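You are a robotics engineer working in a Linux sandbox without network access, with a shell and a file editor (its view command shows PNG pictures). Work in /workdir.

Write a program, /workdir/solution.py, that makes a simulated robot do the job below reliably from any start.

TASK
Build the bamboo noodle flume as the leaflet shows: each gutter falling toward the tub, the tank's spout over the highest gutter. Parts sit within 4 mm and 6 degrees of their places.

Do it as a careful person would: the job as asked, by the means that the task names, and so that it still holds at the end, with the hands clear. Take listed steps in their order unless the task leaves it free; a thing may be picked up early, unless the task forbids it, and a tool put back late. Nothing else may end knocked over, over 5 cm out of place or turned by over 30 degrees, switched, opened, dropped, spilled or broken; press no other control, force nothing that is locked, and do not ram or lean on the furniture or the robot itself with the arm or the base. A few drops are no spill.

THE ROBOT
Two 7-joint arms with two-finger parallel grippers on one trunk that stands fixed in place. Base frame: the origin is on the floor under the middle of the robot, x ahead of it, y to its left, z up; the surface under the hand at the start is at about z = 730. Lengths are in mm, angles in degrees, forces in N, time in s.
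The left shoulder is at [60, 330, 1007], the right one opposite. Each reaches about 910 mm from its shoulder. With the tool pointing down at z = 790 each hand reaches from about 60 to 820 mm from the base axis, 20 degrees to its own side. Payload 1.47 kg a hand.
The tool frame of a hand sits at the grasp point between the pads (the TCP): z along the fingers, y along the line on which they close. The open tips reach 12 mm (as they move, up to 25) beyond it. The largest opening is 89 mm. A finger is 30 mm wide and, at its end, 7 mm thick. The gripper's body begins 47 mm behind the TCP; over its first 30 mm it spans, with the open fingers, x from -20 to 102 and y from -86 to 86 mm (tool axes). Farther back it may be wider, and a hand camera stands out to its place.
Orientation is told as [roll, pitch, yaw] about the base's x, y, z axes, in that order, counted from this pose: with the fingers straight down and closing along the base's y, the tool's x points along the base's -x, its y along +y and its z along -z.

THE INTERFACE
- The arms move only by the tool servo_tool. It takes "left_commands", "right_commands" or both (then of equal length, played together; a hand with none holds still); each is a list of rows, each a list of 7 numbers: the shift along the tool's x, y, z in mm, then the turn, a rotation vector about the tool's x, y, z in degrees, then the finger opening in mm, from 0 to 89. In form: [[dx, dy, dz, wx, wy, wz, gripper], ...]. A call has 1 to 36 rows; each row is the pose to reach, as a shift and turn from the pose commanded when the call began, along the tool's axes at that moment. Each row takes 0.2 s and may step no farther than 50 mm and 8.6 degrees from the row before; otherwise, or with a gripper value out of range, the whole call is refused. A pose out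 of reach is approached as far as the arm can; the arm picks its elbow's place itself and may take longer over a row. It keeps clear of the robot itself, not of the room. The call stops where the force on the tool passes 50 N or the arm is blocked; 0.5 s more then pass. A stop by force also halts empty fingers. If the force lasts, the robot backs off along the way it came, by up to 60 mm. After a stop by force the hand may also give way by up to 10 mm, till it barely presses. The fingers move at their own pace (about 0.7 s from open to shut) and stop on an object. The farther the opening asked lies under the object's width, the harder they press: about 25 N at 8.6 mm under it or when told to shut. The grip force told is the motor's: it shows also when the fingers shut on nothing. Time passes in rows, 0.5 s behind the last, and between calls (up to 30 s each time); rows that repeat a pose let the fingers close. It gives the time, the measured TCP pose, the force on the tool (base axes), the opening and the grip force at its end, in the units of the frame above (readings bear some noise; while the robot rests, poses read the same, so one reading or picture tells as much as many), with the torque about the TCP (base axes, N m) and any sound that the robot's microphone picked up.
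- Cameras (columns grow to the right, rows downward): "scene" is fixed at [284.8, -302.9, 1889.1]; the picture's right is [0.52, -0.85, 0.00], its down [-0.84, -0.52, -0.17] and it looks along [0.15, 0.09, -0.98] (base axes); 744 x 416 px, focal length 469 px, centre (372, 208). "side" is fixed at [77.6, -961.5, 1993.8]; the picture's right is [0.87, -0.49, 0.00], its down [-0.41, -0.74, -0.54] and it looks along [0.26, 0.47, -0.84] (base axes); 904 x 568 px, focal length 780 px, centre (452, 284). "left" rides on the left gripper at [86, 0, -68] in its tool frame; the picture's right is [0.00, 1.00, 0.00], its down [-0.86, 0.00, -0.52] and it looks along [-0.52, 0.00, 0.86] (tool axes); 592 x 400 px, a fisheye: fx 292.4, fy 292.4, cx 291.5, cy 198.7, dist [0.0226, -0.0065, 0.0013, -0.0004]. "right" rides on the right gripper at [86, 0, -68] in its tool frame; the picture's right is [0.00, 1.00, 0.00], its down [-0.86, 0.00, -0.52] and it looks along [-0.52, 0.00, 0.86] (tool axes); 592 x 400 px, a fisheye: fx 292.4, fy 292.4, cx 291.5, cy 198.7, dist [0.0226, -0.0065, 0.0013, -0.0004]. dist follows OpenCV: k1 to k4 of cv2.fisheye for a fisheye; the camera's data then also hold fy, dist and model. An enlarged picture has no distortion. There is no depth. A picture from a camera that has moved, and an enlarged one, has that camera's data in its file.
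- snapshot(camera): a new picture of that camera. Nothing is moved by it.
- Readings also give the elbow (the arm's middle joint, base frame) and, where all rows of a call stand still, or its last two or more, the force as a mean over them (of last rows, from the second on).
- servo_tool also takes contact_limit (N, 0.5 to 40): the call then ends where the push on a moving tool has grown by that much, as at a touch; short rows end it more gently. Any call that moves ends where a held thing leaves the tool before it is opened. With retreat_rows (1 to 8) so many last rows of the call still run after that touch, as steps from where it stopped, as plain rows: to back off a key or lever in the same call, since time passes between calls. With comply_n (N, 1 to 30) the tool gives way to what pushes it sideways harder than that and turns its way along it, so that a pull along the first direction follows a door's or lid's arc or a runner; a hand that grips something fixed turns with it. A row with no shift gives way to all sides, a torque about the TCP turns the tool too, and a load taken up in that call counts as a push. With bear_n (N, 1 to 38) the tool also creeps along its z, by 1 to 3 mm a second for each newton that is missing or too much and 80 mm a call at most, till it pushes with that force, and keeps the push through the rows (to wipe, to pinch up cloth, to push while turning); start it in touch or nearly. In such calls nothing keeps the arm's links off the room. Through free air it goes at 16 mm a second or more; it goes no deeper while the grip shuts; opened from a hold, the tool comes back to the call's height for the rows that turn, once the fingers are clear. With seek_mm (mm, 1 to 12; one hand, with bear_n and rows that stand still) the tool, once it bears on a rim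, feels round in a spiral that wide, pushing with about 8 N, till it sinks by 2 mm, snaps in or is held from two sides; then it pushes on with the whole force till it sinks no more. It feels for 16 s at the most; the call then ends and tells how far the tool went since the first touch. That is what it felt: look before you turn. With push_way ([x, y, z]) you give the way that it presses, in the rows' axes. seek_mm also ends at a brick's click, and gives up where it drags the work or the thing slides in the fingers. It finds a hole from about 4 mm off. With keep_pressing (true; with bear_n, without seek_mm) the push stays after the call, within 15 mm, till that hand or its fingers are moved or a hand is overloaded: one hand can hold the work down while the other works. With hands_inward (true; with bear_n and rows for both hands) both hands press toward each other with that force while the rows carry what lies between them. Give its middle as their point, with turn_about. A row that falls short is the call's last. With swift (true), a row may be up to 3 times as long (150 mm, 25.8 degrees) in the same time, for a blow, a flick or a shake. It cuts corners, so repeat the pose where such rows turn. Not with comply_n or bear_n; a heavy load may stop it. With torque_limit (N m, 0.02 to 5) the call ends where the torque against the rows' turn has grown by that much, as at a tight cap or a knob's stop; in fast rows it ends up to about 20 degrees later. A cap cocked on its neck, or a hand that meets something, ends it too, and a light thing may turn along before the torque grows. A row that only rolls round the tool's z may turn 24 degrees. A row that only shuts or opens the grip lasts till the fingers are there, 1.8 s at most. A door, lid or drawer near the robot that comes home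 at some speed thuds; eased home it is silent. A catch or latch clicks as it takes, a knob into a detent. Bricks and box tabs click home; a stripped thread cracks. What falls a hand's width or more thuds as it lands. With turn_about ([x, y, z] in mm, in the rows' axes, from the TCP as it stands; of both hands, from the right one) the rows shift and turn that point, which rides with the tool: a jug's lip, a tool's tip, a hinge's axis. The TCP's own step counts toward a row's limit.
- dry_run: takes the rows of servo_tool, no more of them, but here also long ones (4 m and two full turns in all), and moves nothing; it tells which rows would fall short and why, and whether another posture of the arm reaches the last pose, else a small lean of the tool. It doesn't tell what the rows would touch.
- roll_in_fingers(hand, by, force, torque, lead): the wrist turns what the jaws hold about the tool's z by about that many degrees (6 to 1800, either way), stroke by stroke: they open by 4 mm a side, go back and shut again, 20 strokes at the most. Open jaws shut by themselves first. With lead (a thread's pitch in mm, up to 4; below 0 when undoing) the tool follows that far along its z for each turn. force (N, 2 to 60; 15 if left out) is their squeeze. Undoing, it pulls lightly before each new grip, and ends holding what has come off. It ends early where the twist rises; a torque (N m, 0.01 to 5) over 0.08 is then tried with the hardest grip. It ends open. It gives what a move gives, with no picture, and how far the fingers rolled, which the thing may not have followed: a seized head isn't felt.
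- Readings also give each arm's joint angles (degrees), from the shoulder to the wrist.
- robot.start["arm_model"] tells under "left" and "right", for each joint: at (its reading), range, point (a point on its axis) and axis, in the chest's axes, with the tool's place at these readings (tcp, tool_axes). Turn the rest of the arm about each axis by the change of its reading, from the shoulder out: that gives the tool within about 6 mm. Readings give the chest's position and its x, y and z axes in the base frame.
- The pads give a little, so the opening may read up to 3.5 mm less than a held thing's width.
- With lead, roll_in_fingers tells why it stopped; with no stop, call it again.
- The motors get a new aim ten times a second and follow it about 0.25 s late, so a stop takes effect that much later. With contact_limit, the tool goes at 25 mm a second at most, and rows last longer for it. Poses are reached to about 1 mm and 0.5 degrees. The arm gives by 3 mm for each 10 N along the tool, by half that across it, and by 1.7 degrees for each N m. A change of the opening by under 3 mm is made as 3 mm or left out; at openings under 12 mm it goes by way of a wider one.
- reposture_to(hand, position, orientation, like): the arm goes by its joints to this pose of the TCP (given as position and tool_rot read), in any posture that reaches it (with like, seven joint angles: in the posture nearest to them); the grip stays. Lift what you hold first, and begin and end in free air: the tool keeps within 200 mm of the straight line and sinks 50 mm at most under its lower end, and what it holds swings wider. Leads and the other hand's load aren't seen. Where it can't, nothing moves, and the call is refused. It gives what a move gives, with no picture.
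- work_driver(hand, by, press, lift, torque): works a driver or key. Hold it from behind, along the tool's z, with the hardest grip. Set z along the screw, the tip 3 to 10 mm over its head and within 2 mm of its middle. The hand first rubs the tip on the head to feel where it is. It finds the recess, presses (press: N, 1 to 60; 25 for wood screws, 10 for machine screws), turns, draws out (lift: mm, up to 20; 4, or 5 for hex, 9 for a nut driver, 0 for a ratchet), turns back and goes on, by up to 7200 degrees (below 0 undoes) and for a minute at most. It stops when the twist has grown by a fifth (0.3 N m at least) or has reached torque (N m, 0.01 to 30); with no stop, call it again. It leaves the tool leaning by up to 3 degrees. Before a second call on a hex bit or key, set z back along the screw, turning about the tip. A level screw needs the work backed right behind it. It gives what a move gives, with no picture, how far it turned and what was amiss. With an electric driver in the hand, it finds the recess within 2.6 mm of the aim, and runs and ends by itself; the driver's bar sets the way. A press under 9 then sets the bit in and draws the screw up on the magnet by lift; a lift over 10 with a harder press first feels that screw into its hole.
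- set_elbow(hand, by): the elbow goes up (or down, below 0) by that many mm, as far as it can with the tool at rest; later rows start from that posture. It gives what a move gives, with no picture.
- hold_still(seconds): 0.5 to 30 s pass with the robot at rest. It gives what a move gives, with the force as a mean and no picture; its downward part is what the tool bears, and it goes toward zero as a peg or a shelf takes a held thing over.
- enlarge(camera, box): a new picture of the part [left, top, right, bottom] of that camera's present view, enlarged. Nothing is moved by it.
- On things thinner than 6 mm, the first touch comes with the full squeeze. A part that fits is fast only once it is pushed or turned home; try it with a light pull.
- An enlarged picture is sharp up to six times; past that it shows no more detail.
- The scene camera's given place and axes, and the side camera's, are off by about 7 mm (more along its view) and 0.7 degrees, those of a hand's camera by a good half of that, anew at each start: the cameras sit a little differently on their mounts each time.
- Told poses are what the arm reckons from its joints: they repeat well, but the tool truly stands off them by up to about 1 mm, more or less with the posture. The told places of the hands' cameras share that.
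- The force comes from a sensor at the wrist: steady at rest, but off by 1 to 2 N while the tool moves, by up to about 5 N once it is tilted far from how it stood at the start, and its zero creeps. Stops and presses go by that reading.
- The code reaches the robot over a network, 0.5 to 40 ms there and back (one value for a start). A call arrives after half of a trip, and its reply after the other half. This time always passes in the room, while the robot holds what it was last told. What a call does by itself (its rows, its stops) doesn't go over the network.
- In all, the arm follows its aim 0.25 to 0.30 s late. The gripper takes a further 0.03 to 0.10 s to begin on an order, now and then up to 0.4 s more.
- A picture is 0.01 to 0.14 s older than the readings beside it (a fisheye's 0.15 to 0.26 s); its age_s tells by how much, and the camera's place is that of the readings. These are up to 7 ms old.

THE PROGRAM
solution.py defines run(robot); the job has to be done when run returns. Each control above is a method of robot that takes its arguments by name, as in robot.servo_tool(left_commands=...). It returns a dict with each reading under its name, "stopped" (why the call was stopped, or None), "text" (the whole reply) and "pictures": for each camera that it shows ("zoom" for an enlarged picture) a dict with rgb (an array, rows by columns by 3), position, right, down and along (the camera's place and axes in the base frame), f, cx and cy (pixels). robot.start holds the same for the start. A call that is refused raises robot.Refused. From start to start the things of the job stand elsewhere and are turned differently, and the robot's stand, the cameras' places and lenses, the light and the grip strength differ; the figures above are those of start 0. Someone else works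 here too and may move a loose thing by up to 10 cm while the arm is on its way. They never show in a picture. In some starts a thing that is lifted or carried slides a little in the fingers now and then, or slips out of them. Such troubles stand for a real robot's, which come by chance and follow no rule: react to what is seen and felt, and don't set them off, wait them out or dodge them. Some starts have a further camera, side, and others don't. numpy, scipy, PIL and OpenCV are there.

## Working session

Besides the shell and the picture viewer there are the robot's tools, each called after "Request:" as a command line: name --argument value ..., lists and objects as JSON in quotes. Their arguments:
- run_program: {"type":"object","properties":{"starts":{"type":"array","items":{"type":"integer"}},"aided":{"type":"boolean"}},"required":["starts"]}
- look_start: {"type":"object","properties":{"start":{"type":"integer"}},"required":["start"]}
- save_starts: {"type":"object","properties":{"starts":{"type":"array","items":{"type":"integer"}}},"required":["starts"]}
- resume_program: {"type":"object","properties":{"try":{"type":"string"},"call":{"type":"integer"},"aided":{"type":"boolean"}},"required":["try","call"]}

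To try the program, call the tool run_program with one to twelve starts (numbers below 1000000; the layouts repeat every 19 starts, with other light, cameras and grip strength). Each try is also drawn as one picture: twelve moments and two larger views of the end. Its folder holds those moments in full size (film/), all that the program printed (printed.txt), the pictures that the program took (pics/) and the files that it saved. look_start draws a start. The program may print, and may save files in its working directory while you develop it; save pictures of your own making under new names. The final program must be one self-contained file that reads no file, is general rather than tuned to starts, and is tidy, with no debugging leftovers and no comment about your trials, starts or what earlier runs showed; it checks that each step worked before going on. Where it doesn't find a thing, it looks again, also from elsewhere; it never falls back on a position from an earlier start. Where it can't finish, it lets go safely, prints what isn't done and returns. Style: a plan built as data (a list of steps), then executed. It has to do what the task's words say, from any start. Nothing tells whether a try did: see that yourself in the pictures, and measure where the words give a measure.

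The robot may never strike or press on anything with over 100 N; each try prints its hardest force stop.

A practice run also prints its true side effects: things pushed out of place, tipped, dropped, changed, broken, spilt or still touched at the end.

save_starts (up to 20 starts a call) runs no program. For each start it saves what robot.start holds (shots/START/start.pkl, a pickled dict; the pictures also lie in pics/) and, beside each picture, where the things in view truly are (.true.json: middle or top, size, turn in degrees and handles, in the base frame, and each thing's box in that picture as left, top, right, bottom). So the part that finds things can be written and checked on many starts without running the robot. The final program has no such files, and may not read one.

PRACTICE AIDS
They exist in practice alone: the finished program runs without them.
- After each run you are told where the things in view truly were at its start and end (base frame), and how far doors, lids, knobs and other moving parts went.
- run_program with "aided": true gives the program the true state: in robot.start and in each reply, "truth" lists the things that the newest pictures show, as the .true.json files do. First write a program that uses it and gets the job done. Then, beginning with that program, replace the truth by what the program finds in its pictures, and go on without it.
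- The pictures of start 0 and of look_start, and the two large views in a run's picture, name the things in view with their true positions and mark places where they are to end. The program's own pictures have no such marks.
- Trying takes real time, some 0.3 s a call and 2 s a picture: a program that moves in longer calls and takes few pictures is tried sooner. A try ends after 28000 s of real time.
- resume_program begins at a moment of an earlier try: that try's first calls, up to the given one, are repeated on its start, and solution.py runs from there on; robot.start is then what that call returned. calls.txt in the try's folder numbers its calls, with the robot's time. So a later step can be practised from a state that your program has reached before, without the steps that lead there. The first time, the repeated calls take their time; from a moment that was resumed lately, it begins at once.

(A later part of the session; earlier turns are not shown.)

```bash
cd /workdir && cat src/4_hand.py
```

```text
# ---------------------------------------------------------------------------------------------
# The arms
# ---------------------------------------------------------------------------------------------

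class Trouble(Exception):
    """Something didn't go as planned; the step is begun again from a fresh look."""


class Slipped(Trouble):
    """The part has left the fingers."""


class Moved(Trouble):
    """A thing isn't where it was last seen."""


class Stuck(Trouble):
    """No way is seen to go on with a step."""


FINGERS_DOWN = np.diag([1.0, -1.0, -1.0])
TOLD_ZERO = np.diag([-1.0, 1.0, -1.0])
CAMERA_AT, CAMERA_PITCH = np.array([86.0, 0.0, -68.0]), 31.0
TALLEST_PART = 170.0


def attitude(heading, lean=0.0, roll=0.0):
    """The camera is on the side of the heading; with a lean the fingers point that way too."""
    return Rotation.from_euler("ZXY", [heading, roll, -lean], degrees=True).as_matrix() @ FINGERS_DOWN


def ramp(excess, scale):
    return (max(excess, 0.0) / scale) ** 2


class Hand:
    UPPER_ARM, FOREARM, WRIST_LENGTH, WRIST_OFFSET, FOREARM_KINK = 297.7, 351.2, 247.0, 76.0, 12.75

    def __init__(self, robot, side):
        self.robot, self.side = robot, side
        self.sign = 1 if side == "left" else -1
        self.shoulder = np.array([60.0, 330.0 * self.sign, 1007.0])
        self.mount = np.zeros(6)
        self.load = None                            # the part in the fingers
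        self.held = None                            # its pose in the tool's frame
        self.grip = None                            # the way that it is held
        self.whole_view = None                      # the last picture that wasn't enlarged
        self.parked = self.at_rest = False
        self.read(robot.start)
        self.opening = float(np.clip(self.gap, 0, 89))

    def read(self, reply):
        told = Rotation.from_euler("xyz", reply[f"{self.side}_tool_rot"], degrees=True)
        self.tool = Pose(reply[f"{self.side}_position"], told.as_matrix() @ TOLD_ZERO)
        self.gap, self.elbow = reply[f"{self.side}_finger_gap"], reply[f"{self.side}_elbow"]
        self.joints, self.at_rest = np.array(reply[f"{self.side}_joint angles"]), False
        if self.load:
            self.load.pose = self.tool * self.held

    def azimuth(self, point):
        return bearing(point - self.shoulder)

    # What the arm can do

    def posture(self, tool):
        """With the elbow up: the wrist, the elbow, the wrist's bend and the hand's twist."""
        x, _, z = tool.R.T
        heel = tool.p - self.WRIST_LENGTH * z
        forearm = unit(heel - self.shoulder)
        for _ in range(3):
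            offset = unit(forearm - forearm @ z * z)
            wrist = heel - self.WRIST_OFFSET * offset
            span = np.linalg.norm(wrist - self.shoulder)
            ahead = (wrist - self.shoulder) / span
            up = unit(EZ - ahead[2] * ahead)
            cosine = (self.FOREARM ** 2 + span ** 2 - self.UPPER_ARM ** 2) / (2 * self.FOREARM * span)
            dip = np.arccos(np.clip(cosine, -1, 1))
            axis = dip + np.radians(self.FOREARM_KINK)
            forearm = np.cos(axis) * ahead - np.sin(axis) * up
        elbow = wrist - self.FOREARM * (np.cos(dip) * ahead - np.sin(dip) * up)
        bend = np.degrees(np.arctan2(-z @ (np.sin(axis) * ahead + np.cos(axis) * up), z @ forearm))
        return wrist, elbow, bend, angle_between(x, offset)

    def spare_reach(self, tool):
        return self.UPPER_ARM + self.FOREARM - np.linalg.norm(self.posture(tool)[0] - self.shoulder)

    def strain(self, tool):
        """0 for an easy pose, more near the arm's limits, infinite beyond them."""
        wrist, _, bend, twist = self.posture(tool)
        span = np.linalg.norm(wrist - self.shoulder)
        spare = self.UPPER_ARM + self.FOREARM - span
        if spare < 5 or span < 170 or not 10 < bend < 150 or twist > 160:
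            return np.inf
        return ramp(45 - spare, 20) + ramp(230 - span, 30) + ramp(30 - bend, 10) + ramp(twist - 90, 40)

    def body_points(self, tool):
        """Points of the gripper's body and of the forearm's underside."""
        wrist, elbow, _, _ = self.posture(tool)
        side = 45 * unit(np.cross(wrist - elbow, EZ))
        under = [spaced(wrist, elbow, 20) + shift for shift in (-62 * EZ, side - 40 * EZ, -side - 40 * EZ)]
        return np.vstack([tool.out(GRIPPER_BODY), *under])

    def crowding(self, tool, gaps, relief):
        """0 if the hand has ample room at and above this pose, infinite if it would touch."""
        fingers = tool.out(np.vstack([p for gap in gaps for p in finger_parts(round(gap))]))
        body, least = self.body_points(tool), np.inf
        for margin, cost in ((2, 9), (4, 5), (8, 2), (12, 0.7), (20, 0)):
            if ((fingers[:, 2] < relief.under(fingers, margin) + 1).any()
                    or (body[:, 2] < relief.under(body, margin + 4) + margin / 2 + 4).any()):
                break
            least = cost
        return least

    def clear_height(self, tool, relief, margin, floor=TABLE):
        """The lowest height of this pose at which hand and load clear everything by the margin."""
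        own = [*finger_parts(round(self.gap)), *finger_parts(round(self.opening))]
        if self.load:
            own.append(self.held.out(self.load.shape.cloud[::23]))
        points = np.vstack([tool.out(np.vstack(own)), self.body_points(tool)])
        ground = np.maximum(relief.under(points, margin), floor)
        return tool.p[2] + (ground + margin - points[:, 2]).max()

    def within_reach(self, tool):
        """The pose, drawn toward the shoulder as far as the arm needs."""
        inward = unit((self.shoulder - tool.p) * [1, 1, 0])
        for _ in range(40):
            if self.spare_reach(tool) > 20:
                break
            tool = tool.shifted(10 * inward)
        return tool

    def between(self, a, b, step, turn_step):
        """Poses from a (left out) to b; the hand turns the way that keeps clear of its stop."""
        ends = []
        for pose in (a, b):
            angles = Rotation.from_matrix(pose.R @ FINGERS_DOWN).as_euler("ZXY", degrees=True)
            azimuth = self.azimuth(pose.p - self.WRIST_LENGTH * pose.R[:, 2])
            ends.append(np.r_[pose.p, azimuth + wrap(angles[0] - azimuth), -angles[2], angles[1]])
        change = ends[1] - ends[0]
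        count = np.ceil(max(np.linalg.norm(change[:3]) / step, np.abs(change[3:]).sum() / turn_step, 1))
        return [Pose(v[:3], attitude(*v[3:])) for v in np.linspace(*ends, int(count) + 1)[1:]]

    def route(self, goal, relief, floor):
        """Waypoints that rise, cross over everything and come down above the goal."""
        start, best = self.tool, None
        if np.linalg.norm((goal.p - start.p)[:2]) < 25:
            floor = TABLE
        for margin, pull in itertools.product((26, 14, 8), (0, 60, 130, 220)):
            corners = [start, goal]
            if pull:
                corners[1:1] = [c.shifted(pull * unit((self.shoulder - c.p) * [1, 1, 0]))
                                if self.spare_reach(c) < 200 else c for c in corners]
            track = [start] + [p for a, b in zip(corners, corners[1:]) for p in self.between(a, b, 22, 7)]
            heights = np.array([self.clear_height(p, relief, margin, floor - margin) for p in track])
            heights[[0, -1]] = np.maximum(heights[[0, -1]], [start.p[2], goal.p[2]])
            padded = np.pad(heights, 1, "edge")
            heights = np.max([padded[:-2], heights, padded[2:]], 0)
            heights = np.minimum(np.maximum.accumulate(heights), np.maximum.accumulate(heights[::-1])[::-1])
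            track = [p.at_height(z) for p, z in zip(track, heights)]
            spare = min(self.spare_reach(p) for p in track)
            if best is None or spare > best[0]:
                best = spare, track
            if spare > 6:
                break
        return best[1]

    def viewpoint(self, point, relief, distance=230.0, aside=0.0):
        """A pose from which the camera looks down on a point; aside turns it round that point."""
        options = []
        for lean, swing in itertools.product((30, 20, 10, 0, -10), (0, -30, 30, -60, 60)):
            heading = self.azimuth(point) + aside + swing
            R = attitude(heading, lean)
            sight = attitude(heading, lean - CAMERA_PITCH + 8)[:, 2]
            wish = Pose(point - distance * sight - R @ CAMERA_AT, R)
            tool = self.within_reach(wish)
            tool = self.within_reach(tool.at_height(max(tool.p[2], self.clear_height(tool, relief, 26))))
            cost = np.linalg.norm(tool.p - wish.p) / 40 + abs(lean - 25) / 15 + abs(swing) / 40
            options.append((cost + self.strain(tool), tool))
        return min(options, key=lambda option: option[0])

    # What the arm does

    def send(self, poses, **options):
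        """Follows poses that lie a row apart; returns why the arm stopped, or None."""
        self.parked = False
        for first in range(0, len(poses), 20):
            rows, undo = [], self.tool.inverse()
            for pose in poses[first:first + 20]:
                move = undo * pose
                rotation = Rotation.from_matrix(move.R).as_rotvec(degrees=True)
                rows.append([*map(float, move.p), *map(float, rotation), self.opening])
            reply = self.robot.servo_tool(**{f"{self.side}_commands": rows}, **options)
            self.read(reply)
            if self.load and (self.gap < self.grip.least_gap or "left the tool" in str(reply["stopped"])):
                raise Slipped(f"the {self.load.kind} slipped out of the fingers")
            if reply["stopped"]:
                return reply["stopped"]
            if np.linalg.norm(self.tool.p - pose.p) > 8:
                break
        return None

    def go(self, *waypoints, careful=False):
        """Moves through free air; if careful, slowly and only till it touches something."""
        step = 5 if careful else 30 if self.load else 40
        poses = [p for a, b in zip((self.tool, *waypoints), waypoints)
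                 for p in self.between(a, b, step, step / 4 if careful else 7.5)]
        if self.send(poses, **({"contact_limit": 8} if careful else {})):
            raise Trouble(f"the {self.side} hand met something on its way")
        if np.linalg.norm(self.tool.p - waypoints[-1].p) > 8:
            raise Trouble(f"the {self.side} arm can't reach its goal")

    def raise_elbow(self):
        sag = self.posture(self.tool)[1][2] - self.elbow[2]
        if sag > 40:
            before = self.joints, self.tool  # DEV
            self.read(self.robot.set_elbow(hand=self.side, by=float(sag)))
            note("elbow", self.side, sag, self.posture(self.tool)[1][2] - self.elbow[2], before[0].round(), self.joints.round(), self.tool.p - before[1].p)  # DEV

    def travel(self, goal, relief, floor=None, careful=False):
        """Goes to a pose over everything that is known, and no lower than the floor."""
        track = self.route(goal, relief, floor or TABLE + (70 if self.load else TALLEST_PART + 10))
        if track[0].p[2] > self.tool.p[2] + 2:
            self.go(track[0])
        self.raise_elbow()
        self.go(*track[1:])
        self.raise_elbow()
        if track[-1].p[2] > goal.p[2] + 2:
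            self.go(goal, careful=careful)

    def settle(self, goal, point):
        """Goes to a nearby pose and corrects it till a point of the tool's frame is in line."""
        self.go(goal, careful=True)
        for _ in range(3):
            miss = (goal.out(point) - self.tool.out(point)) * [1, 1, 0]
            if np.linalg.norm(miss) < 0.5:
                break
            self.go(self.tool.shifted(miss))

    def feel(self, shift, limit, step):
        """Goes straight on till it touches; returns whether it did."""
        poses = self.between(self.tool, self.tool.shifted(shift), step, 7.5)
        return self.send(poses, contact_limit=limit) is not None

    def rise(self, by):
        """Goes straight up, as far of that as the arm reaches."""
        while by > 15 and self.spare_reach(self.tool.shifted(by * EZ)) < 4:
            by -= 5
        self.go(self.tool.shifted(by * EZ))

    def set_opening(self, opening):
        self.opening = float(opening)
        self.send([self.tool] * 2)

    def look(self, points=None):
        """The camera's whole view, or an enlarged one of what lies around the points."""
        if not self.at_rest:
            self.read(self.robot.hold_still(seconds=0.5))
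            self.at_rest = True
        if points is None:
            picture = self.robot.snapshot(camera=self.side)["pictures"][self.side]
            self.whole_view = View(picture, self.tool, self.gap, self.mount)
            return self.whole_view
        whole = self.whole_view
        pixels = whole.project(whole.tool.out(self.tool.into(points)))
        size = np.array(whole.free.shape[::-1]) - 1
        lo = np.clip(pixels.min(0) - 14, 0, size - 100)
        hi = np.clip(pixels.max(0) + 14, lo + 100, size)
        reply = self.robot.enlarge(camera=self.side, box=[int(v) for v in (*lo, *hi)])
        return View(reply["pictures"]["zoom"], self.tool, self.gap, self.mount)

    def rest_pose(self):
        place = np.array([240.0, 640.0 * self.sign, 1080.0])
        return Pose(place, attitude(self.azimuth(place), 10))

    def unfold(self):
        """Goes to the rest pose, in a posture with the elbow up and the joints in mid-range."""
        self.opening = 89.0
        self.rise(max(1080 - self.tool.p[2], 1))
        rest = self.rest_pose()
        told = Rotation.from_matrix(rest.R @ TOLD_ZERO).as_euler("xyz", degrees=True)
        like = [-self.sign * self.azimuth(rest.p), -10, 0, 110, 0, 70, 0]
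        try:
            self.read(self.robot.reposture_to(hand=self.side, position=rest.p.tolist(),
                                              orientation=told.tolist(), like=like))
        except self.robot.Refused:
            self.go(rest)
        self.parked = True

    def park(self, relief):
        if not self.parked:
            try:
                self.travel(self.rest_pose(), relief)
                self.parked = abs(self.joints[2]) < 90
            except Trouble as trouble:
                print(f"Parking: {trouble}")
        if not self.parked:
            note("UNFOLD", self.side, self.joints.round())  # DEV
            self.unfold()


# ---------------------------------------------------------------------------------------------
# Choosing hand and grasp
# ---------------------------------------------------------------------------------------------

class Grip(namedtuple("Grip", "anchor depth slope width play leans cost overhang", defaults=[0, np.inf])):
    """A way to hold a part.

    anchor: where the pads meet its upper edge; depth: how far below that they reach; slope: of a
    wall that is pinched; play: room at each side of the open fingers; overhang: how far leaning
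    pads may reach past the anchor, which lets them take the part where it lies on its side.
    """

    @property
    def opening(self):
        return self.width + 2 * self.play

    @property
    def least_gap(self):
        return max(self.width - 12, 0.3 * self.width)


LEANS, GUTTER_LEANS = (-30, -15, 0, 10, 20, 30, 40, 50), (-40, -30, -15, 0, 15, 30, 40)
LYING_LEANS = (-105, -90, -75, -52, -45, -38, -30, 45, 52, 60, 75, 90, 105)
GRIPS = {
    **{k: [Grip((0, 0, SHAPES[k].height - PEG), 32, 0, 28, 8, LEANS),
           Grip((0, 0, SHAPES[k].height - PEG), 32, 0, 28, 7, LYING_LEANS, 3, 10.5)] for k in POSTS},
    "gutter": [Grip(GUTTER_FRAME.p, 26, 0, 44, 8, GUTTER_LEANS),
               *[Grip(GUTTER_FRAME.out(x * EX), 15, 0, 44, 7, GUTTER_LEANS, 2 + abs(x) / 30)
                 for x in (0, -50, 50)],
               *[Grip(GUTTER_FRAME.out([x, 19.8, 0]), 13, 21, 6, 5, GUTTER_LEANS, 6 + abs(x) / 30)
                 for x in (0, -40, 40)]],
    "tank": [Grip((0, 0, 80), 32, 0, 54, 8, LEANS),
             Grip((0, 0, 80), 36, 0, 54, 7, LYING_LEANS, 3, 18)],
    "cup": [Grip((0, 0, 55), 28, 0, 55, 8, LEANS),
            Grip((0, 23, 55), 18, 6, 8.5, 5, LEANS[:-1], 1.5),
            Grip((0, 0, 55), 30, 0, 55, 7, LYING_LEANS, 5, 18)],
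    "lid": [Grip((0, 0, 27), 12, 0, 17.4, 9, LEANS)],
    "tub": [Grip((0, 51.6, 37.3), 20, 16, 7, 9.5, LEANS[:-1])],
    "basket": [Grip((0, 45.8, 43), 10, 19.5, 5.5, 6, LEANS[:-1])],
}
Plan = namedtuple("Plan", "cost hand thing grip grasp goal")     # grasp: the tool in the part's frame


@lru_cache(maxsize=None)
def grasps(kind):
    """(cost, grip, tool pose in the part's frame) for the ways to hold a part, the best first."""
    found = []
    headings = {0: (0,), 180: (0, 180), 360: range(0, 360, 15)}[SHAPES[kind].period]
    for grip in GRIPS[kind] + [grip._replace(play=3.5, cost=grip.cost + 3) for grip in GRIPS[kind]]:
        tip = tip_length(grip.width)
        pad = lattice([-15, 0, tip - 38], [15, 0, tip], 1)
        for lean, side in itertools.product(grip.leans, (-1, 1) if grip.slope else (1,)):
            R = attitude(0, lean)
            x, _, z = (pad @ R.T).T
            ahead = -1 if lean < 0 else 1
            advance = min(-ahead * x[z <= z.min() + grip.depth].mean(), grip.overhang - (ahead * x).max())
            tool = Pose([ahead * advance, 0, -grip.depth - z.min()], R)
            wall = Pose(np.multiply(grip.anchor, [1, side, 1]), turn(-side * grip.slope * EX))
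            cost = grip.cost + min((lean / (18 if grip.depth < 13 else 28)) ** 2, 8) + (lean < 0) * 0.3
            found += [(cost, grip, wall * Pose(R=spin(heading)) * tool) for heading in headings]
    return sorted(found, key=lambda grasp: grasp[0])


def way_out(pose, tool):
    """The way that the fingers leave a part: up, or along themselves if it isn't upright."""
    return EZ if pose.R[2, 2] > 0.99 else -tool.R[:, 2]


def end_cost(hand, grip, pose, tool, relief):
    """The cost of taking or leaving a part at a pose, with the tool at the other pose."""
    hover = tool.shifted((grip.depth + 25) * way_out(pose, tool))
    cost = hand.strain(tool) if tool.R[2, 2] < -0.45 else np.inf
    if cost < np.inf:
        cost = max(cost, hand.strain(hover))
    if cost < np.inf:
        cost += hand.crowding(tool, (grip.width, grip.opening), relief)
    if cost < np.inf:
        cost += min(hand.strain(tool.shifted(130 * EZ)), 4) / 4
        if pose.R[2, 2] <= 0.99:
            cost += hand.crowding(hover, (grip.opening,), relief) / 4
    return cost + abs(wrap(bearing(tool.R[:, 0]) - hand.azimuth(tool.p))) / 150


def best_spin(hand, grip, grasp, kind, pose, relief, shunned=()):
    """The cost and the spin of a part at a pose that suits a grasp best, if the part is round.

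    Grasps cost more for each of the shunned (hand, tool attitude) pairs that they resemble.
    """
    options = []
    for angle in (0,) if SHAPES[kind].period else bearing(pose.R[2]) + np.arange(0, 360, 12):
        turned = Pose(R=spin(angle))
        tool = pose * turned * grasp
        dislike = sum(1 + 3 * np.allclose(tool.R, R, atol=0.25) for h, R in shunned if h is hand)
        options.append((end_cost(hand, grip, pose, tool, relief) + dislike, turned))
    return min(options, key=lambda option: option[0])


def plan_moves(hands, thing, goals, relief, shunned=()):
    """For each goal that one hand can bring a thing to, the cheapest plan."""
    options = list(itertools.product(grasps(thing.kind), hands))

    @lru_cache(maxsize=None)
    def taking(k):
        (_, grip, grasp), hand = options[k]
        return best_spin(hand, grip, grasp, thing.kind, thing.pose, relief, shunned)

    for goal in goals:
        best = Plan(np.inf, *[None] * 5)
        for k, ((cost, grip, grasp), hand) in enumerate(options):
            if cost >= best.cost:
                break
            extra, at_start = taking(k)
            if cost + extra < best.cost:
                leaving, at_goal = best_spin(hand, grip, grasp, thing.kind, goal, relief)
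                if cost + extra + leaving < best.cost:
                    best = Plan(cost + extra + leaving, hand, thing, grip, at_start * grasp,
                                goal * at_goal * at_start.inverse())
        if best.hand:
            yield best
```

```bash
cd /workdir && cat src/5_job.py
```

```text
# ---------------------------------------------------------------------------------------------
# The job
# ---------------------------------------------------------------------------------------------

# seat: the part's origin in the board's frame; entry: how far above the seat it meets what takes
# it; drop: how far above the seat it is let go; needs: the steps that it rests on.
Step = namedtuple("Step", "name kind seat entry drop needs")


def post_step(number, kind):
    seat = (POST_XS[number - 1], FLUME_Y, HOLE_FLOOR)
    return Step(f"post {number}", kind, seat, BOARD_TOP - HOLE_FLOOR, 0, ())


def shoulder_of(post):
    return HOLE_FLOOR + SHAPES[post].height - PEG


def gutter_step(name, number, post):
    seat = (np.mean(POST_XS[number - 1:number + 1]), FLUME_Y, shoulder_of(post))
    return Step(name, "gutter", seat, PEG, 0, (f"post {number}", f"post {number + 1}"))


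TANK_SEAT = (POST_XS[6], FLUME_Y, shoulder_of("tank post"))
STEPS = [
    Step("tub", "tub", (TUB_X, FLUME_Y, RECESS_FLOOR), BOARD_TOP - RECESS_FLOOR, 0, ()),
    Step("basket", "basket", (TUB_X, FLUME_Y, RECESS_FLOOR + 7.3), 30, 4, ("tub",)),
    post_step(7, "tank post"),
    post_step(6, "long post"),
    post_step(5, "long post"),
    post_step(4, "medium post"),
    post_step(3, "medium post"),
    post_step(2, "short post"),
    post_step(1, "short post"),
    gutter_step("lowest gutter", 1, "short post"),
    gutter_step("middle gutter", 3, "medium post"),
    gutter_step("highest gutter", 5, "long post"),
    Step("tank", "tank", TANK_SEAT, PEG, 0, ("post 7",)),
    Step("lid", "lid", np.add(TANK_SEAT, [0, 0, 73]), 7, 0, ("tank",)),
    Step("first cup", "cup", (CUP_XS[1], CUP_Y, RECESS_FLOOR), BOARD_TOP - RECESS_FLOOR, 0, ()),
    Step("second cup", "cup", (CUP_XS[0], CUP_Y, RECESS_FLOOR), BOARD_TOP - RECESS_FLOOR, 0, ()),
]

SURVEY = {"right": [(370, -700), (630, -700), (630, -450), (630, -200), (370, -200), (370, -450)],
          "left": [(370, 300), (370, 50), (630, 50), (630, 300)]}
SURVEY_HEIGHT = 1050.0
NUDGES = [(0, 0), (0, 0), *(1.6 * rays(4, -45)[[0, 2, 1, 3], :2]), (0, 0)]


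def misfit(thing, goal):
    """How far (mm) and by what angle a thing is off a pose; a round thing's spin doesn't count."""
    axes = (2, 0) if thing.shape.period else (2,)
    return (np.linalg.norm(thing.middle - goal.out(thing.shape.height / 2 * EZ)),
            max(angle_between(thing.pose.R[:, k], goal.R[:, k]) for k in axes))


def sits_at(thing, goal):
    shift, angle = misfit(thing, goal)
    return shift < 3.2 and angle < 4.5


class Job:
    def __init__(self, robot):
        self.world = World()
        self.hands = [Hand(robot, "left"), Hand(robot, "right")]
        self.done = {}                              # step name: the part in its place

    def use(self, hand):
        """Gets the other hand out of this one's way."""
        for other in self.hands:
            if other is not hand:
                other.park(self.world.relief())
        return hand

    # Looking

    def sweep(self, shift=(0, 0)):
        views = []
        for hand in self.hands:
            self.use(hand).opening = 89.0
            for spot in np.add(SURVEY[hand.side], shift):
                goal = hand.within_reach(Pose([*spot, SURVEY_HEIGHT], attitude(0, 30)))
                hand.travel(goal, self.world.relief(), SURVEY_HEIGHT - 30)
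                views.append(hand.look())
        return views

    def calibration_views(self, hand):
        """Near views of the board with the hand turned to either side and leaning."""
        board, views = self.world.board.pose, []
        centre = board.out([np.clip(board.into(hand.shoulder)[0], -220, 220), 0, 0])
        for back, left, heading, lean in ((20, -60, -80, 0), (20, 0, 0, 0), (20, 60, 80, 0), (50, 0, 0, 30)):
            goal = hand.within_reach(Pose(centre + [-back, left, 225], attitude(heading, lean)))
            goal = goal.at_height(max(goal.p[2], hand.clear_height(goal, self.world.relief(), 30)))
            self.use(hand).travel(hand.within_reach(goal), self.world.relief(), TABLE + TALLEST_PART + 25)
            views.append(hand.look())
        return views

    def survey(self):
        world, mounts, views = self.world, [hand.mount for hand in self.hands], []
        for hand in self.hands:
            hand.unfold()
        for shift in ((0, 0), (90, 120), (-40, -120)):
            views += self.sweep(shift)
            world.discover(views, kinds=("board", "leaflet"))
            if not world.missing().keys() & {"board", "leaflet"}:
                break
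        if world.board is None:
            raise Trouble("the board is nowhere to be seen")
        near = [view for hand in self.hands[::-1] for view in self.calibration_views(hand)]
        calibrate(world.board, views + near, mounts, Relief([]))
        world.discover(views + near[3::4])
        calibrate(world.board, views + near, mounts, world.relief(world.board))
        note("mounts", *mounts, world.board)  # DEV
        if world.missing().keys() - set(FITTINGS):
            world.discover(views + near + self.sweep((90, 120)))

    def move_over(self, point, hand=None, distance=230.0, aside=0.0):
        """Aims a camera at a point from above: the given hand's, or that which gets there best."""
        relief = self.world.relief()
        options = [(h.viewpoint(point, relief, distance, aside), h) for h in ([hand] if hand else self.hands)]
        (_, tool), hand = min(options, key=lambda option: option[0][0] + 0.5 * option[1].parked)
        self.use(hand).travel(tool, relief)
        if hand.opening < 89:
            hand.set_opening(89)
        return hand

    def search_near(self, point, kind):
        """Looks for a part that isn't where it was: from above, from the sides, then all over."""
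        point, views = np.array([*point[:2], TABLE + 40]), []
        wanted = self.world.missing()[kind]
        for shift, aside in (((0, 0), 0), ((0, 90), -40), ((0, -90), 40), ((-80, 0), 0), ((80, 0), 0)):
            views.append(self.move_over(point + [*shift, 0], distance=300, aside=aside).look())
            self.world.forget_absent(views[-1])
            if len(views) in (3, 5):
                self.world.discover(views, point[:2] - 220, point[:2] + 220, fallen_too=True)
                if self.world.missing()[kind] < wanted:
                    return
        self.world.discover(views + self.sweep(), fallen_too=True)

    def check_surroundings(self, view):
        """Finds again the parts that someone has moved; the plan is then made anew."""
        absent = self.world.forget_absent(view)
        for thing in absent:
            if self.world.missing()[thing.kind]:
                self.search_near(thing.pose.p, thing.kind)
        if absent:
            raise Moved(f"the {absent[0].kind} wasn't where it had been")

    def find_again(self, thing):
        self.world.things.remove(thing)
        self.search_near(thing.pose.p, thing.kind)

    def look_anew(self, kind):
        """Forgets the loose parts of a kind and seeks them where they were, and all over."""
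        for thing in self.world.loose(kind):
            self.find_again(thing)
        if self.world.missing()[kind]:
            self.world.discover(self.sweep((90, 120)) + self.sweep((-60, 0)), fallen_too=True)

    def confirm(self, thing, hand):
        """Refines a loose part's pose from an enlarged view; returns how far that moved it."""
        starts = [thing.pose]
        if thing.kind == "gutter":
            starts.append(thing.pose * Pose(R=spin(180)))
        ways = (tumbling(thing.shape, thing.pose.R, 5) if thing.tilt > 0.1
                else np.vstack([sliding(thing.shape, 5), motions([2 * EZ])]))
        quality, seen = best_fit(thing.kind, starts, [hand.look(thing.hull)], self.world.relief(thing), ways, 7)
        note("confirm", seen, quality, seen.pose.p - thing.pose.p)  # DEV
        if quality < 0.6:
            self.find_again(thing)
            raise Moved(f"the {thing.kind} wasn't where it had been")
        shift = misfit(seen, thing.pose)[0]
        thing.pose = seen.pose
        return shift

    def locate_board(self, hand):
        """Takes the board's pose from a near view, which cancels the arm's own errors there."""
        world, view = self.world, hand.look()
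        if hand.load:
            view = view.without(hand.load.hull)
        known, relief = world.board.pose, world.relief(world.board, hand.load)
        about = np.array([*hand.tool.p[:2], TABLE + BOARD_TOP])
        ways, quality = motions([4 * EX, 4 * EY, 2 * EZ], [0.6 * EZ]), 0.0
        for reach, if_under in ((0, 1), (16, 0.75), (104, 0.45)):
            if quality >= if_under:
                return
            shifts = lattice([-reach, -reach, 0], [reach, reach, 0], 8)
            quality, seen = best_fit("board", map(known.shifted, shifts), [view], relief, ways, 8, about)
            note("board", quality, seen.pose.out(known.into(about)) - about)  # DEV
            if quality > 0.75:
                world.set_board(seen.pose.at_height(TABLE))
                return

    def locate_load(self, hand):
        """Measures how the part sits in the fingers, where it may have slid or turned."""
        thing, (x, y, z) = hand.load, hand.tool.R.T
        views = [hand.look(np.vstack([thing.hull, thing.hull - 15 * EZ]))]
        about, relief = hand.tool.out(10 * EZ), self.world.relief(thing)
        swing = min(6.0, np.degrees(5 / max(thing.shape.height, thing.shape.radius)))
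        rolls = thing.kind == "gutter" or hand.grip.slope != 0
        turns = [swing * y, (5 if rolls else 0.7) * x] + [2 * z] * bool(thing.shape.period or rolls)
        ways = motions([3 * x, 1.5 * y, 3 * z], turns)
        quality, seen = best_fit(thing.kind, [thing.pose], views, relief, ways, 6, about)
        for pitches in ((0,), (-2 * swing, 2 * swing, -4 * swing, 4 * swing)):
            if quality > 0.9:
                break
            starts = [thing.pose.turned(turn(pitch * y + roll * x), about).shifted(-slide * EZ)
                      for pitch in pitches for slide in range(-5, 31, 5)
                      for roll in ((0, -10, 10, -20, 20) if rolls else (0,))]
            other = best_fit(thing.kind, starts, views, relief, ways, 6, about)
            if other[0] > quality + 0.08:
                quality, seen = other
        note("load", thing.kind, quality, "foot", (seen.pose.p - thing.pose.p) @ spin(bearing(x)), "rot", Rotation.from_matrix(hand.tool.R.T @ seen.pose.R @ thing.pose.R.T @ hand.tool.R).as_rotvec(degrees=True), hand.gap)  # DEV
        if quality > 0.6:
            hand.held, thing.pose = hand.tool.inverse() * seen.pose, seen.pose

    def is_in_place(self, thing, step, hand=None):
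        """Looks whether a part sits on its seat; if not, its pose becomes what the pictures show."""
        world, seen, quality = self.world, thing, 0.0
        for aside in (None, 0, 60, -60)[hand is None:]:
            if aside is not None:
                hand = self.move_over(thing.pose.out(thing.shape.height * EZ), hand, 180, aside)
            self.locate_board(hand)
            goal, views = world.board.pose * Pose(step.seat), [hand.look(thing.hull)]
            swing = min(4.0, np.degrees(4 / max(thing.shape.height, thing.shape.radius)))
            turns = [swing * EX, swing * EY] + [2 * swing * EZ] * bool(thing.shape.period)
            starts = [goal.shifted(z * EZ) for z in (0, step.entry / 2, step.entry)]
            quality, seen = best_fit(thing.kind, starts, views, world.relief(thing),
                                     motions(3.5 * np.eye(3), turns))
            note("verify", step.name, quality, goal.into(seen.middle) - thing.shape.height / 2 * EZ, Rotation.from_matrix(goal.R.T @ seen.pose.R).as_rotvec(degrees=True))  # DEV
            if quality > 0.6 and sits_at(seen, goal):
                return True
        thing.seat, thing.pose = None, seen.pose
        if quality < 0.6:
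            self.find_again(thing)
        return False

    # Handling

    def choose(self, things, goal, shunned):
        """The best plan for one of the things, or else one that ends on the table, where the thing
        can be gripped anew. Things that lie on the board are in the way and come first."""
        world = self.world
        for group in ([t for t in things if world.is_over_board(t)], things):
            plans = [plan for thing in group
                     for plan in plan_moves(self.hands, thing, [goal], world.relief(thing), shunned)]
            direct = bool(plans)
            plans = plans or [plan for thing in group for plan in self.relays(thing, goal, shunned)]
            if plans:
                return min(plans, key=lambda plan: plan.cost), direct
        raise Stuck(f"no hand can bring the {things[0].kind} to its place")

    def relays(self, thing, goal, shunned):
        """A few plans that leave a thing on the table: upright, where a hand can take it on to
        the goal, or else still lying, where a hand has the room to stand it up."""
        relief, plans = self.world.relief(thing), []
        for lying in (False, True)[:1 + (thing.tilt > 45)]:
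            rests = self.world.resting_places(thing, thing.pose.R if lying else np.eye(3))
            for first in plan_moves(self.hands, thing, itertools.islice(rests, 120), relief, shunned):
                laid = Thing(thing.kind, first.goal)
                then = Pose([*laid.middle[:2], TABLE], goal.R) if lying else goal
                plans += [first._replace(cost=first.cost + onward.cost)
                          for onward in plan_moves(self.hands, laid, [then], relief)]
                if len(plans) == 10:
                    break
            if plans:
                break
        return plans

    def take(self, plan):
        """Grips the part and lifts it a little."""
        hand, thing, grip = self.use(plan.hand), plan.thing, plan.grip
        tool = thing.pose * plan.grasp
        back = way_out(thing.pose, tool)
        hover = tool.shifted((grip.depth + 25) * back)
        hand.opening = grip.opening
        hand.travel(hover, self.world.relief(), careful=True)
        self.check_surroundings(hand.look())
        if self.confirm(thing, hand) > 5:
            raise Moved(f"the {thing.kind} wasn't where it had been")
        tool = thing.pose * plan.grasp
        hand.settle(tool.shifted((grip.depth + 15) * back), np.zeros(3))
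        if hand.feel(back * (back @ (tool.p - hand.tool.p)), 5, 5) and back @ (hand.tool.p - tool.p) > 3:
            hand.go(hover)
            raise Trouble(f"the fingers met something above the {thing.kind}")
        hand.set_opening(0)
        note("gap", hand.gap, hand.tool.p - tool.p)  # DEV
        if not max(grip.least_gap, grip.width - 6) <= hand.gap <= grip.width + 5:
            hand.set_opening(grip.opening)
            hand.go(hover)
            raise Trouble(f"the fingers didn't close on the {thing.kind}")
        held = hand.tool.inverse() * thing.pose
        centred = (plan.grasp.inverse().p[1] - held.p[1]) * EY
        hand.load, hand.held, hand.grip = thing, held.shifted(centred), grip
        if hand.feel(22 * EZ, 12, 5):
            raise Trouble(f"the {thing.kind} is stuck")
        expected = thing.middle
        self.locate_load(hand)
        if (expected - thing.middle)[2] > 0.55 * grip.depth:
            raise Trouble(f"the {thing.kind} has slid to the fingertips")

    def goal_for_load(self, hand, goal):
        """The goal, spun to suit the way that the part now sits in the hand; None if none does."""
        cost, turned = best_spin(hand, hand.grip, hand.held.inverse(), hand.load.kind, goal,
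                                 self.world.relief(hand.load))
        return goal * turned if cost < np.inf else None

    def set_down(self, hand, goal, entry=0.0, drop=0.0, on_board=False):
        """Brings the load over its goal, lines it up by eye and lowers it till it rests there."""
        world, thing = self.world, hand.load
        seat = world.board.pose.inverse() * goal

        def height():
            return thing.pose.p[2] - goal.p[2] - drop

        hand.travel(goal.shifted((entry + 32) * EZ) * hand.held.inverse(), world.relief(thing), careful=True)
        self.locate_load(hand)
        for nudge in NUDGES:
            for _ in range(3):
                if on_board:
                    self.locate_board(hand)
                    goal = world.board.pose * seat
                shift, angle = misfit(thing, goal.at_height(thing.pose.p[2]))
                hand.settle(goal.shifted([*nudge, entry + 7]) * hand.held.inverse(), hand.held.p)
                if shift < 4 and angle < 3:
                    break
                self.locate_load(hand)
            hand.feel(-(height() + (0 if drop else 5)) * EZ, 5, 2)
            note("lowered", thing.kind, height(), (thing.pose.p - goal.p)[:2], nudge)  # DEV
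            if 2 < height() < entry - 1 and not drop:
                hand.feel(-(height() + 4) * EZ, 10, 1.5)
                note("pressed", thing.kind, height(), (thing.pose.p - goal.p)[:2], nudge)  # DEV
            self.locate_load(hand)
            if height() < 2.8:
                self.let_go(hand)
                thing.pose = goal.shifted((thing.pose.p - goal.p) * [1, 1, 0])
                return
            hand.rise(max(entry + 12 - drop - height(), 8))
            self.locate_load(hand)
        raise Trouble(f"the {thing.kind} doesn't go into its place")

    def let_go(self, hand):
        hand.load = None
        hand.set_opening(hand.grip.opening)
        hand.send(hand.between(hand.tool, hand.tool.shifted((hand.grip.depth + 16) * EZ), 8, 7.5))

    def put_aside(self, hand, origin):
        """Leaves the load where it came from, or else at a free spot, or else right below."""
        thing = hand.load
        places = itertools.islice(self.world.resting_places(thing), 60)
        if origin.R[2, 2] > 0.999 and origin.p[2] < TABLE + HOLE_FLOOR + 3:
            places = itertools.chain([origin], places)
        goals = filter(None, (self.goal_for_load(hand, place) for place in places))
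        for goal in itertools.islice(goals, 3):
            try:
                self.set_down(hand, goal, BOARD_TOP - HOLE_FLOOR if goal.p[2] > TABLE + 4 else 0)
                return
            except Slipped:
                raise
            except Trouble as trouble:
                print(f"Putting the {thing.kind} aside: {trouble}")
        hand.feel((TABLE - 5 - thing.hull[:, 2].min()) * EZ, 5, 4)
        self.let_go(hand)

    def move(self, plan, step=None):
        """Carries out a plan that ends on a step's seat, or on the table; the hand ends empty."""
        hand, thing, origin = plan.hand, plan.thing, plan.thing.pose
        try:
            try:
                self.take(plan)
                goal = self.goal_for_load(hand, plan.goal)
                if goal is None:
                    raise Trouble(f"the {thing.kind} sits badly in the fingers")
                if step:
                    self.set_down(hand, goal.shifted(-step.drop * EZ), step.entry, step.drop, True)
                else:
                    self.set_down(hand, goal)
            except Trouble as trouble:
                if hand.load and not isinstance(trouble, Slipped):
                    note("ASIDE", trouble)  # DEV
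                    self.put_aside(hand, origin)
                raise
        except Slipped:
            note("SLIP", thing, hand.tool)  # DEV
            hand.load = None
            hand.rise(40)
            self.find_again(thing)
            raise

    def attempt(self, step, shunned):
        """One move of a part toward its place; returns whether the step is then done."""
        world, loose = self.world, self.world.loose(step.kind)
        if not loose:
            raise Stuck(f"no {step.kind} is to be seen")
        seat = world.board.pose * Pose(step.seat)
        thing, hand = next((t for t in loose if sits_at(t, seat)), None), None
        if thing is None:
            goal = seat.shifted(step.drop * EZ)
            plan, _ = self.choose(loose, goal, shunned)
            thing = plan.thing
            self.check_surroundings(self.move_over(thing.middle, plan.hand).look())
            self.confirm(thing, plan.hand)
            plan, direct = self.choose([thing], goal, shunned)
            hand, tool = plan.hand, thing.pose * plan.grasp
            note("plan", step.name, plan.hand.side, plan.cost, direct, tool, plan.goal * plan.grasp)  # DEV
            try:
                self.move(plan, step if direct else None)
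            except Trouble as trouble:
                if not isinstance(trouble, (Moved, Slipped)):
                    shunned.append((hand, tool.R))
                raise
            if not direct:
                return False
        if not self.is_in_place(thing, step, hand):
            return False
        thing.seat = Pose(step.seat)
        thing.pose = world.board.pose * thing.seat
        self.done[step.name] = thing
        return True

    def carry_out(self, step):
        shunned, looked_anew = [], False
        for _ in range(10):
            try:
                if self.attempt(step, shunned):
                    return
            except Trouble as trouble:
                print(f"{step.name}: {trouble}")
                note("TROUBLE", step.name, trouble)  # DEV
                if isinstance(trouble, Stuck):
                    if looked_anew:
                        return
                    looked_anew = True
                    self.look_anew(step.kind)
                elif not isinstance(trouble, (Moved, Slipped)):
                    self.clear_hands()

    def inspect(self):
        """Looks once more at the parts that lie on top; those out of place count as not done."""
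        covered = {name for step in STEPS if step.name in self.done for name in step.needs}
        for step in STEPS:
            if step.name in self.done.keys() - covered and not self.is_in_place(self.done[step.name], step):
                del self.done[step.name]

    def build(self):
        self.survey()
        for _ in range(2):
            for step in STEPS:
                if step.name not in self.done and all(name in self.done for name in step.needs):
                    self.carry_out(step)
            self.inspect()
            if len(self.done) == len(STEPS):
                return

    def clear_hands(self):
        for hand in self.hands:
            hand.park(self.world.relief())


def run(robot):
    job = Job(robot)
    try:
        job.build()
    except (Trouble, robot.Refused) as trouble:
        print(f"Stopped: {trouble}")
    job.clear_hands()
    left = [step.name for step in STEPS if step.name not in job.done]
    print("Not done: " + ", ".join(left) if left else "The flume is built.")
```

```bash
cd /workdir && cat w/build.py w/drop.py w/devtail.py w/t8.py w/dev.py w/odd.py w/lg.sh w/v.py w/ed.py
```

```text
import glob,sys
src=''.join(open(f).read() for f in sorted(glob.glob('/workdir/src/[1-9]_*.py')))
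if 'final' in sys.argv: src=''.join(l for l in src.splitlines(True) if not l.rstrip().endswith('# DEV'))
else: src+=open('/workdir/w/devtail.py').read()
if 'drop' in sys.argv: src+=f'DROP = {sys.argv[2]}\n'+open('/workdir/w/drop.py').read()
open('/workdir/solution.py','w').write(src); compile(src,'solution.py','exec'); print(len(src.splitlines()),'lines')


_rng = np.random.default_rng(_tm.time_ns() % 2**32)
_dropped = Counter()
_travel = Hand.travel
def _dropping(self, goal, relief, floor=None, careful=False):
    kind = self.load.kind if self.load else None
    if kind and _dropped[kind] < STOCK[kind] and self.load.tilt < 5 and not getattr(self, "just", 0) and _rng.random() < DROP.get(kind, DROP[None]):
        _dropped[kind] += 1; self.just = 1
        track = self.route(goal, relief, TABLE + 70) + [goal]
        poses = [p for a, b in zip((self.tool, *track), track) for p in self.between(a, b, 30, 7.5)]
        k = int(_rng.integers(2, len(poses) + 1)); poses += [poses[-1]] * 3
        if k > 12: self.send(poses[:k - 12]); poses = poses[k - 12:]; k = 12
        rows, undo = [], self.tool.inverse()
        for i, pose in enumerate(poses[:k + 2]):
            m = undo * pose
            rows.append([*map(float, m.p), *map(float, Rotation.from_matrix(m.R).as_rotvec(degrees=True)), self.opening if i < k - 1 else self.grip.width + 8])
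        self.read(self.robot.servo_tool(**{f"{self.side}_commands": rows})); self.opening = self.grip.width + 8
        note("DROP", kind, self.load)
        raise Slipped(f"the {kind} was dropped on purpose")
    if kind: self.just = 0
    return _travel(self, goal, relief, floor, careful)
Hand.travel = _dropping


import pickle as _pk, time as _tm, traceback as _tb
_LOG = open("log.txt", "w")
_N = [0]
def _fmt(x):
    if isinstance(x, Thing): return f"<{x.kind} {_fmt(x.pose.p)} y{bearing(x.pose.R[:,0]):.1f} t{angle_between(x.pose.R[:,2],EZ):.0f}>"
    if isinstance(x, Pose):
        a = Rotation.from_matrix(x.R @ FINGERS_DOWN).as_euler("ZXY", degrees=True)
        return f"({x.p[0]:.0f},{x.p[1]:.0f},{x.p[2]:.0f} h{a[0]:.0f} l{-a[2]:.0f} r{a[1]:.0f})"
    if isinstance(x, np.ndarray): return "[" + " ".join(f"{v:.1f}" for v in x) + "]"
    if isinstance(x, (float, np.floating)): return f"{x:.2f}"
    return str(x)
def note(*a): print(f"{_N[0]:4d}", *map(_fmt, a), file=_LOG, flush=True)
class _Rec:
    def __init__(s, r):
        s.r = r; s.start = r.start; s.Refused = r.Refused; s.f = open("rec.pkl", "wb"); s.save("start", {}, r.start)
    def save(s, name, kw, reply):
        slim = dict(reply)
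        if slim.get("pictures"): slim["pictures"] = {k: {a: b for a, b in p.items() if a != "rgb"} for k, p in slim["pictures"].items()}
        _pk.dump((name, kw, slim), s.f); s.f.flush()
    def __getattr__(s, name):
        def call(**kw):
            _N[0] += 1
            try: reply = getattr(s.r, name)(**kw)
            except s.Refused as e:
                note("REFUSED", name, e); s.save(name, kw, {"refused": str(e)}); raise
            s.save(name, kw, reply)
            extra = [l for l in reply["text"].split("\n") if not l.startswith(("left_", "right_", "chest", "clock", "left joints", "right joints"))]
            if name != "snapshot" and extra and (name != "hold_still" or len(extra) > 1): note("  robot:", " | ".join(extra)[:230])
            return reply
        return call
_run = run
def run(robot):
    t = _tm.time(); c = _tm.process_time()
    try: _run(_Rec(robot))
    except Exception:
        note(_tb.format_exc()); print(_tb.format_exc()[-400:])
    note("real", _tm.time() - t, "cpu", _tm.process_time() - c)
from t2 import *
import pickle
class R: pass
QUIET[0]=True
for run in sys.argv[1:]:
    n=run; run=glob.glob('runs/00[79]_start'+run)[0]
    V,M=runviews(run); T=truths(run); t0=time.time()
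    r=R(); r.start=pickle.load(open(f'shots/{n}/start.pkl','rb')); job=Job(r); w=job.world
    S=[v for v in V if v.told.p[2]>1100]
    ex=w.examine; good=[]; bad=[]
    def examine(kind,pose,views,relief):
        q,t=ex(kind,pose,views,relief)
        if kind not in FITTINGS:
            ok=any(o.kind==t.kind and misfit(o,t.pose)[0]<6 and misfit(o,t.pose)[1]<8 for o in T)
            (good if ok else bad).append((round(q,2),t.kind,t.pose.p.round().tolist()))
        return q,t
    w.examine=examine
    w.discover(S,kinds=('board','leaflet')); calibrate(w.board,V,M,Relief([])); w.discover(S+[V[6],V[14]])
    wrong=[t for t in T if not any(o.kind==t.kind and misfit(o,t.pose)[0]<6 and misfit(o,t.pose)[1]<8 for o in w.things)]
    print(run,'missing',dict(w.missing()),'wrong',[fmt(b) for b in wrong],round(time.time()-t0,1))
    print('   good',sorted(good)[:3]); print('   bad',sorted([b for b in bad if b[1]!='gutter'])[-3:])
import sys,glob,json,time,re
sys.path.insert(0,'/workdir/w')
import numpy as np, cv2
from PIL import Image
from util import load
np.set_printoptions(precision=2,suppress=True,linewidth=200)
for f in sorted(glob.glob('/workdir/src/[1-9]_*.py')): exec(compile(open(f).read(),f,'exec'))
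CAMT=Pose([86,0,-68],np.array([[0,1,0],[-0.8563,0,-0.5165],[-0.5165,0,0.8563]]).T)
def mkview(f,mount,gap=89):
    p=load(f); cam=Pose(p['position'],np.transpose([p[k] for k in ('right','down','along')]))
    v=View(p,cam*CAMT.inverse(),gap,mount); v.file=f; return v
def runviews(run):
    fs=[f for f in sorted(glob.glob(f'{run}/pics/*.png')) if '/000' not in f and 'zoom' not in f]
    M=[np.zeros(6),np.zeros(6)]
    return [mkview(f,M[int('left' in f)]) for f in fs],M
PAL=np.array([[200,200,200],[220,120,40],[255,255,0],[0,200,0],[110,110,0],[20,20,20],[255,0,0],[255,0,255],[0,255,255],[0,0,255]])
def classimg(v):
    im=(v.colours@PAL+(1-v.colours.sum(1,keepdims=True))*255).reshape(400,592,3); im[~v.free]*=0.5; return im.astype(np.uint8)
def overlay(v,things,s=2,relief=None):
    im=cv2.resize(v.picture['rgb'],None,fx=s,fy=s,interpolation=cv2.INTER_CUBIC)
    for t in things:
        tr=Trace(v,t,Relief([o for o in things if o is not t]) if relief is None else relief,3)
        P=tr.points if len(t.shape.edges) else t.pose.out(np.vstack([m[2] for m in t.shape.marks]))
        for u in (v.project(P)+.5)*s-.5:
            cv2.circle(im,(int(u[0]*16),int(u[1]*16)),10,(255,0,255),-1,cv2.LINE_AA,4)
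    return im
def crop(v,things,t,s=4,size=400,relief=None):
    im=overlay(v,things,s,relief); u=((v.project(t.middle)+.5)*s).astype(int)
    im=np.pad(im,((size,size),(size,size),(0,0))); u=np.clip(u,0,[592*s,400*s])+size
    return im[u[1]-size//2:u[1]+size//2,u[0]-size//2:u[0]+size//2]
def sheet(ims,cols,out='/workdir/w/m1.png'):
    ims=list(ims)+[np.zeros_like(ims[0])]*(-len(ims)%cols)
    Image.fromarray(np.vstack([np.hstack(ims[i:i+cols]) for i in range(0,len(ims),cols)])).save(out)
_t=open('/workdir/w/devtail.py').read(); exec(_t[_t.index('def _fmt'):_t.index('def note')])
QUIET=[False]; _N=[0]
def note(*a):
    if not QUIET[0]: print(f"{_N[0]:4d}",*map(_fmt,a))
fmt=_fmt; NCALL=_N

import pickle,os
class Run:
    """Recorded calls of a try, with the pictures."""
    def __init__(s,name):
        s.dir=f'/workdir/runs/{name}'; s.R=[]; f=open(s.dir+'/rec.pkl','rb')
        while True:
            try: s.R.append(pickle.load(f))
            except Exception: break
        fs=sorted([x for x in glob.glob(s.dir+'/pics/*.png') if not os.path.basename(x).startswith('000')],key=lambda x:int(os.path.basename(x).split('_')[0]))
        sn=[i for i,r in enumerate(s.R) if r[0] in('snapshot','enlarge')]
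        if len(fs)!=len(sn): print('pics',len(fs),'snaps',len(sn))
        s.files=dict(zip(sn,fs)) if len(fs)<=len(sn) else dict(zip(sn,fs[-len(sn):]))
        s.log=open(s.dir+'/log.txt').read().split('\n')
        m=[l for l in s.log if ' mounts ' in l]
        s.mounts={'left':np.zeros(6),'right':np.zeros(6)}
        if m:
            a=re.findall(r'\[([^\]]*)\]',m[0]); s.mounts={'left':np.array(a[0].split(),float),'right':np.array(a[1].split(),float)}
    def reading(s,n,side):
        while f'{side}_position' not in s.R[n][2]: n-=1
        r=s.R[n][2]
        return Pose(r[f'{side}_position'],Rotation.from_euler('xyz',r[f'{side}_tool_rot'],degrees=True).as_matrix()@TOLD_ZERO),r[f'{side}_finger_gap']
    def rgb(s,n): return np.array(Image.open(s.files[n]).convert('RGB'))
    def picture(s,n):
        p=dict(next(iter(s.R[n][2]['pictures'].values()))); p['rgb']=s.rgb(n); return p
    def view(s,n):
        side=s.R[n][1]['camera']; tool,gap=s.reading(n,side)
        return View(s.picture(n),tool,gap,s.mounts[side])
def label(im,text):
    im=np.ascontiguousarray(im); cv2.putText(im,str(text),(4,16),0,0.55,(255,255,0),1,cv2.LINE_AA); return im
def draw(v,things,s=1,relief=None,col=(255,0,255)):
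    im=v.picture['rgb'].copy() if s==1 else cv2.resize(v.picture['rgb'],None,fx=s,fy=s,interpolation=cv2.INTER_CUBIC)
    for t in things:
        tr=Trace(v,t,relief or Relief([]),3)
        for u in (v.project(tr.points)+.5)*s-.5: cv2.circle(im,(int(u[0]*16),int(u[1]*16)),22,col,-1,cv2.LINE_AA,4)
    return im
def held_at(r,n):
    """Nominal held pose from the HELD note before call n."""
    l=[l for l in r.log if ' HELD ' in l and int(l.split()[0])<=n][-1]; a=re.findall(r'\[([^\]]*)\]',l)
    return Pose(np.array(a[0].split(),float),turn(np.array(a[1].split(),float)))
import sys,re,glob,numpy as np
# prints the unusual lines of logs
for d in sorted(glob.glob(f'/workdir/runs/{sys.argv[1]}*')):
    print('==',d.split('/')[-1]); el=0; last=None
    for l in open(d+'/log.txt'):
        w=l.split(); A=[np.array(a.split(),float) for a in re.findall(r'\[([-\d. e]*)\]',l)]; show=False
        if len(w)<2: continue
        k=w[1]
        if k=='robot:': show='times; it' not in l and 'as much as was asked' not in l
        elif k=='load': show=float(l.split(' foot')[0].split()[-1])<0.7 or np.linalg.norm(A[0])>3.5 or np.abs(A[1]).max()>4
        elif k=='confirm': show=float(l.split('> ')[1].split()[0])<0.8 or np.linalg.norm(A[1])>6
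        elif k=='board': show=float(w[2])<0.85 or np.linalg.norm(A[0])>3
        elif k=='verify': show=float(l.split(' [')[0].split()[-1])<0.75 or np.linalg.norm(A[0])>2.6 or np.abs(A[1]).max()>3
        elif k=='lowered': show=abs(float(l.split(' [')[0].split()[-1]))>2.3
        elif k=='elbow': el+=1; show=float(w[4])>60
        elif k=='plan': show=float(re.search(r'(left|right) ([\d.]+)',l).group(2))>6
        elif k in('gap','mounts'): show=False
        elif k=='found': show=int(w[0])>110
        else: show=True
        if len(sys.argv)>2 and re.search(sys.argv[2],l): show=False
        if show and l[5:]!=last: print(l.rstrip()[:165]); last=l[5:]
    print('   elbows',el)
#!/bin/bash
# usage: lg.sh run from to
awk -v a=${2:-0} -v b=${3:-99999} '$1>=a && $1<=b' /workdir/runs/$1/log.txt | cut -c1-${4:-170}
from dev import *
# usage: v.py run cols scale call call ...  (next picture at or after each call)
r=Run(sys.argv[1]); cols=int(sys.argv[2]); s=float(sys.argv[3]); ims=[]
for a in sys.argv[4:]:
    n=min(k for k in r.files if k>=int(a)); im=r.rgb(n); W,H=int(592*s),int(400*s)
    k=min(W/im.shape[1],H/im.shape[0]); im=cv2.resize(im,None,fx=k,fy=k,interpolation=cv2.INTER_AREA if k<1 else cv2.INTER_CUBIC)[:H,:W]
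    ims.append(label(np.pad(im,((0,H-im.shape[0]),(0,W-im.shape[1]),(0,0))),n))
sheet(ims,cols)
def edit(path, pairs):
    s=open('/workdir/src/'+path).read()
    for a,b in pairs:
        assert s.count(a)==1,(path,a,s.count(a))
        s=s.replace(a,b)
    open('/workdir/src/'+path,'w').write(s)
def between(path,a,b,new):
    s=open('/workdir/src/'+path).read(); i=s.index(a); j=s.index(b,i+1) if b else len(s)
    open('/workdir/src/'+path,'w').write(s[:i]+new+s[j:])
```

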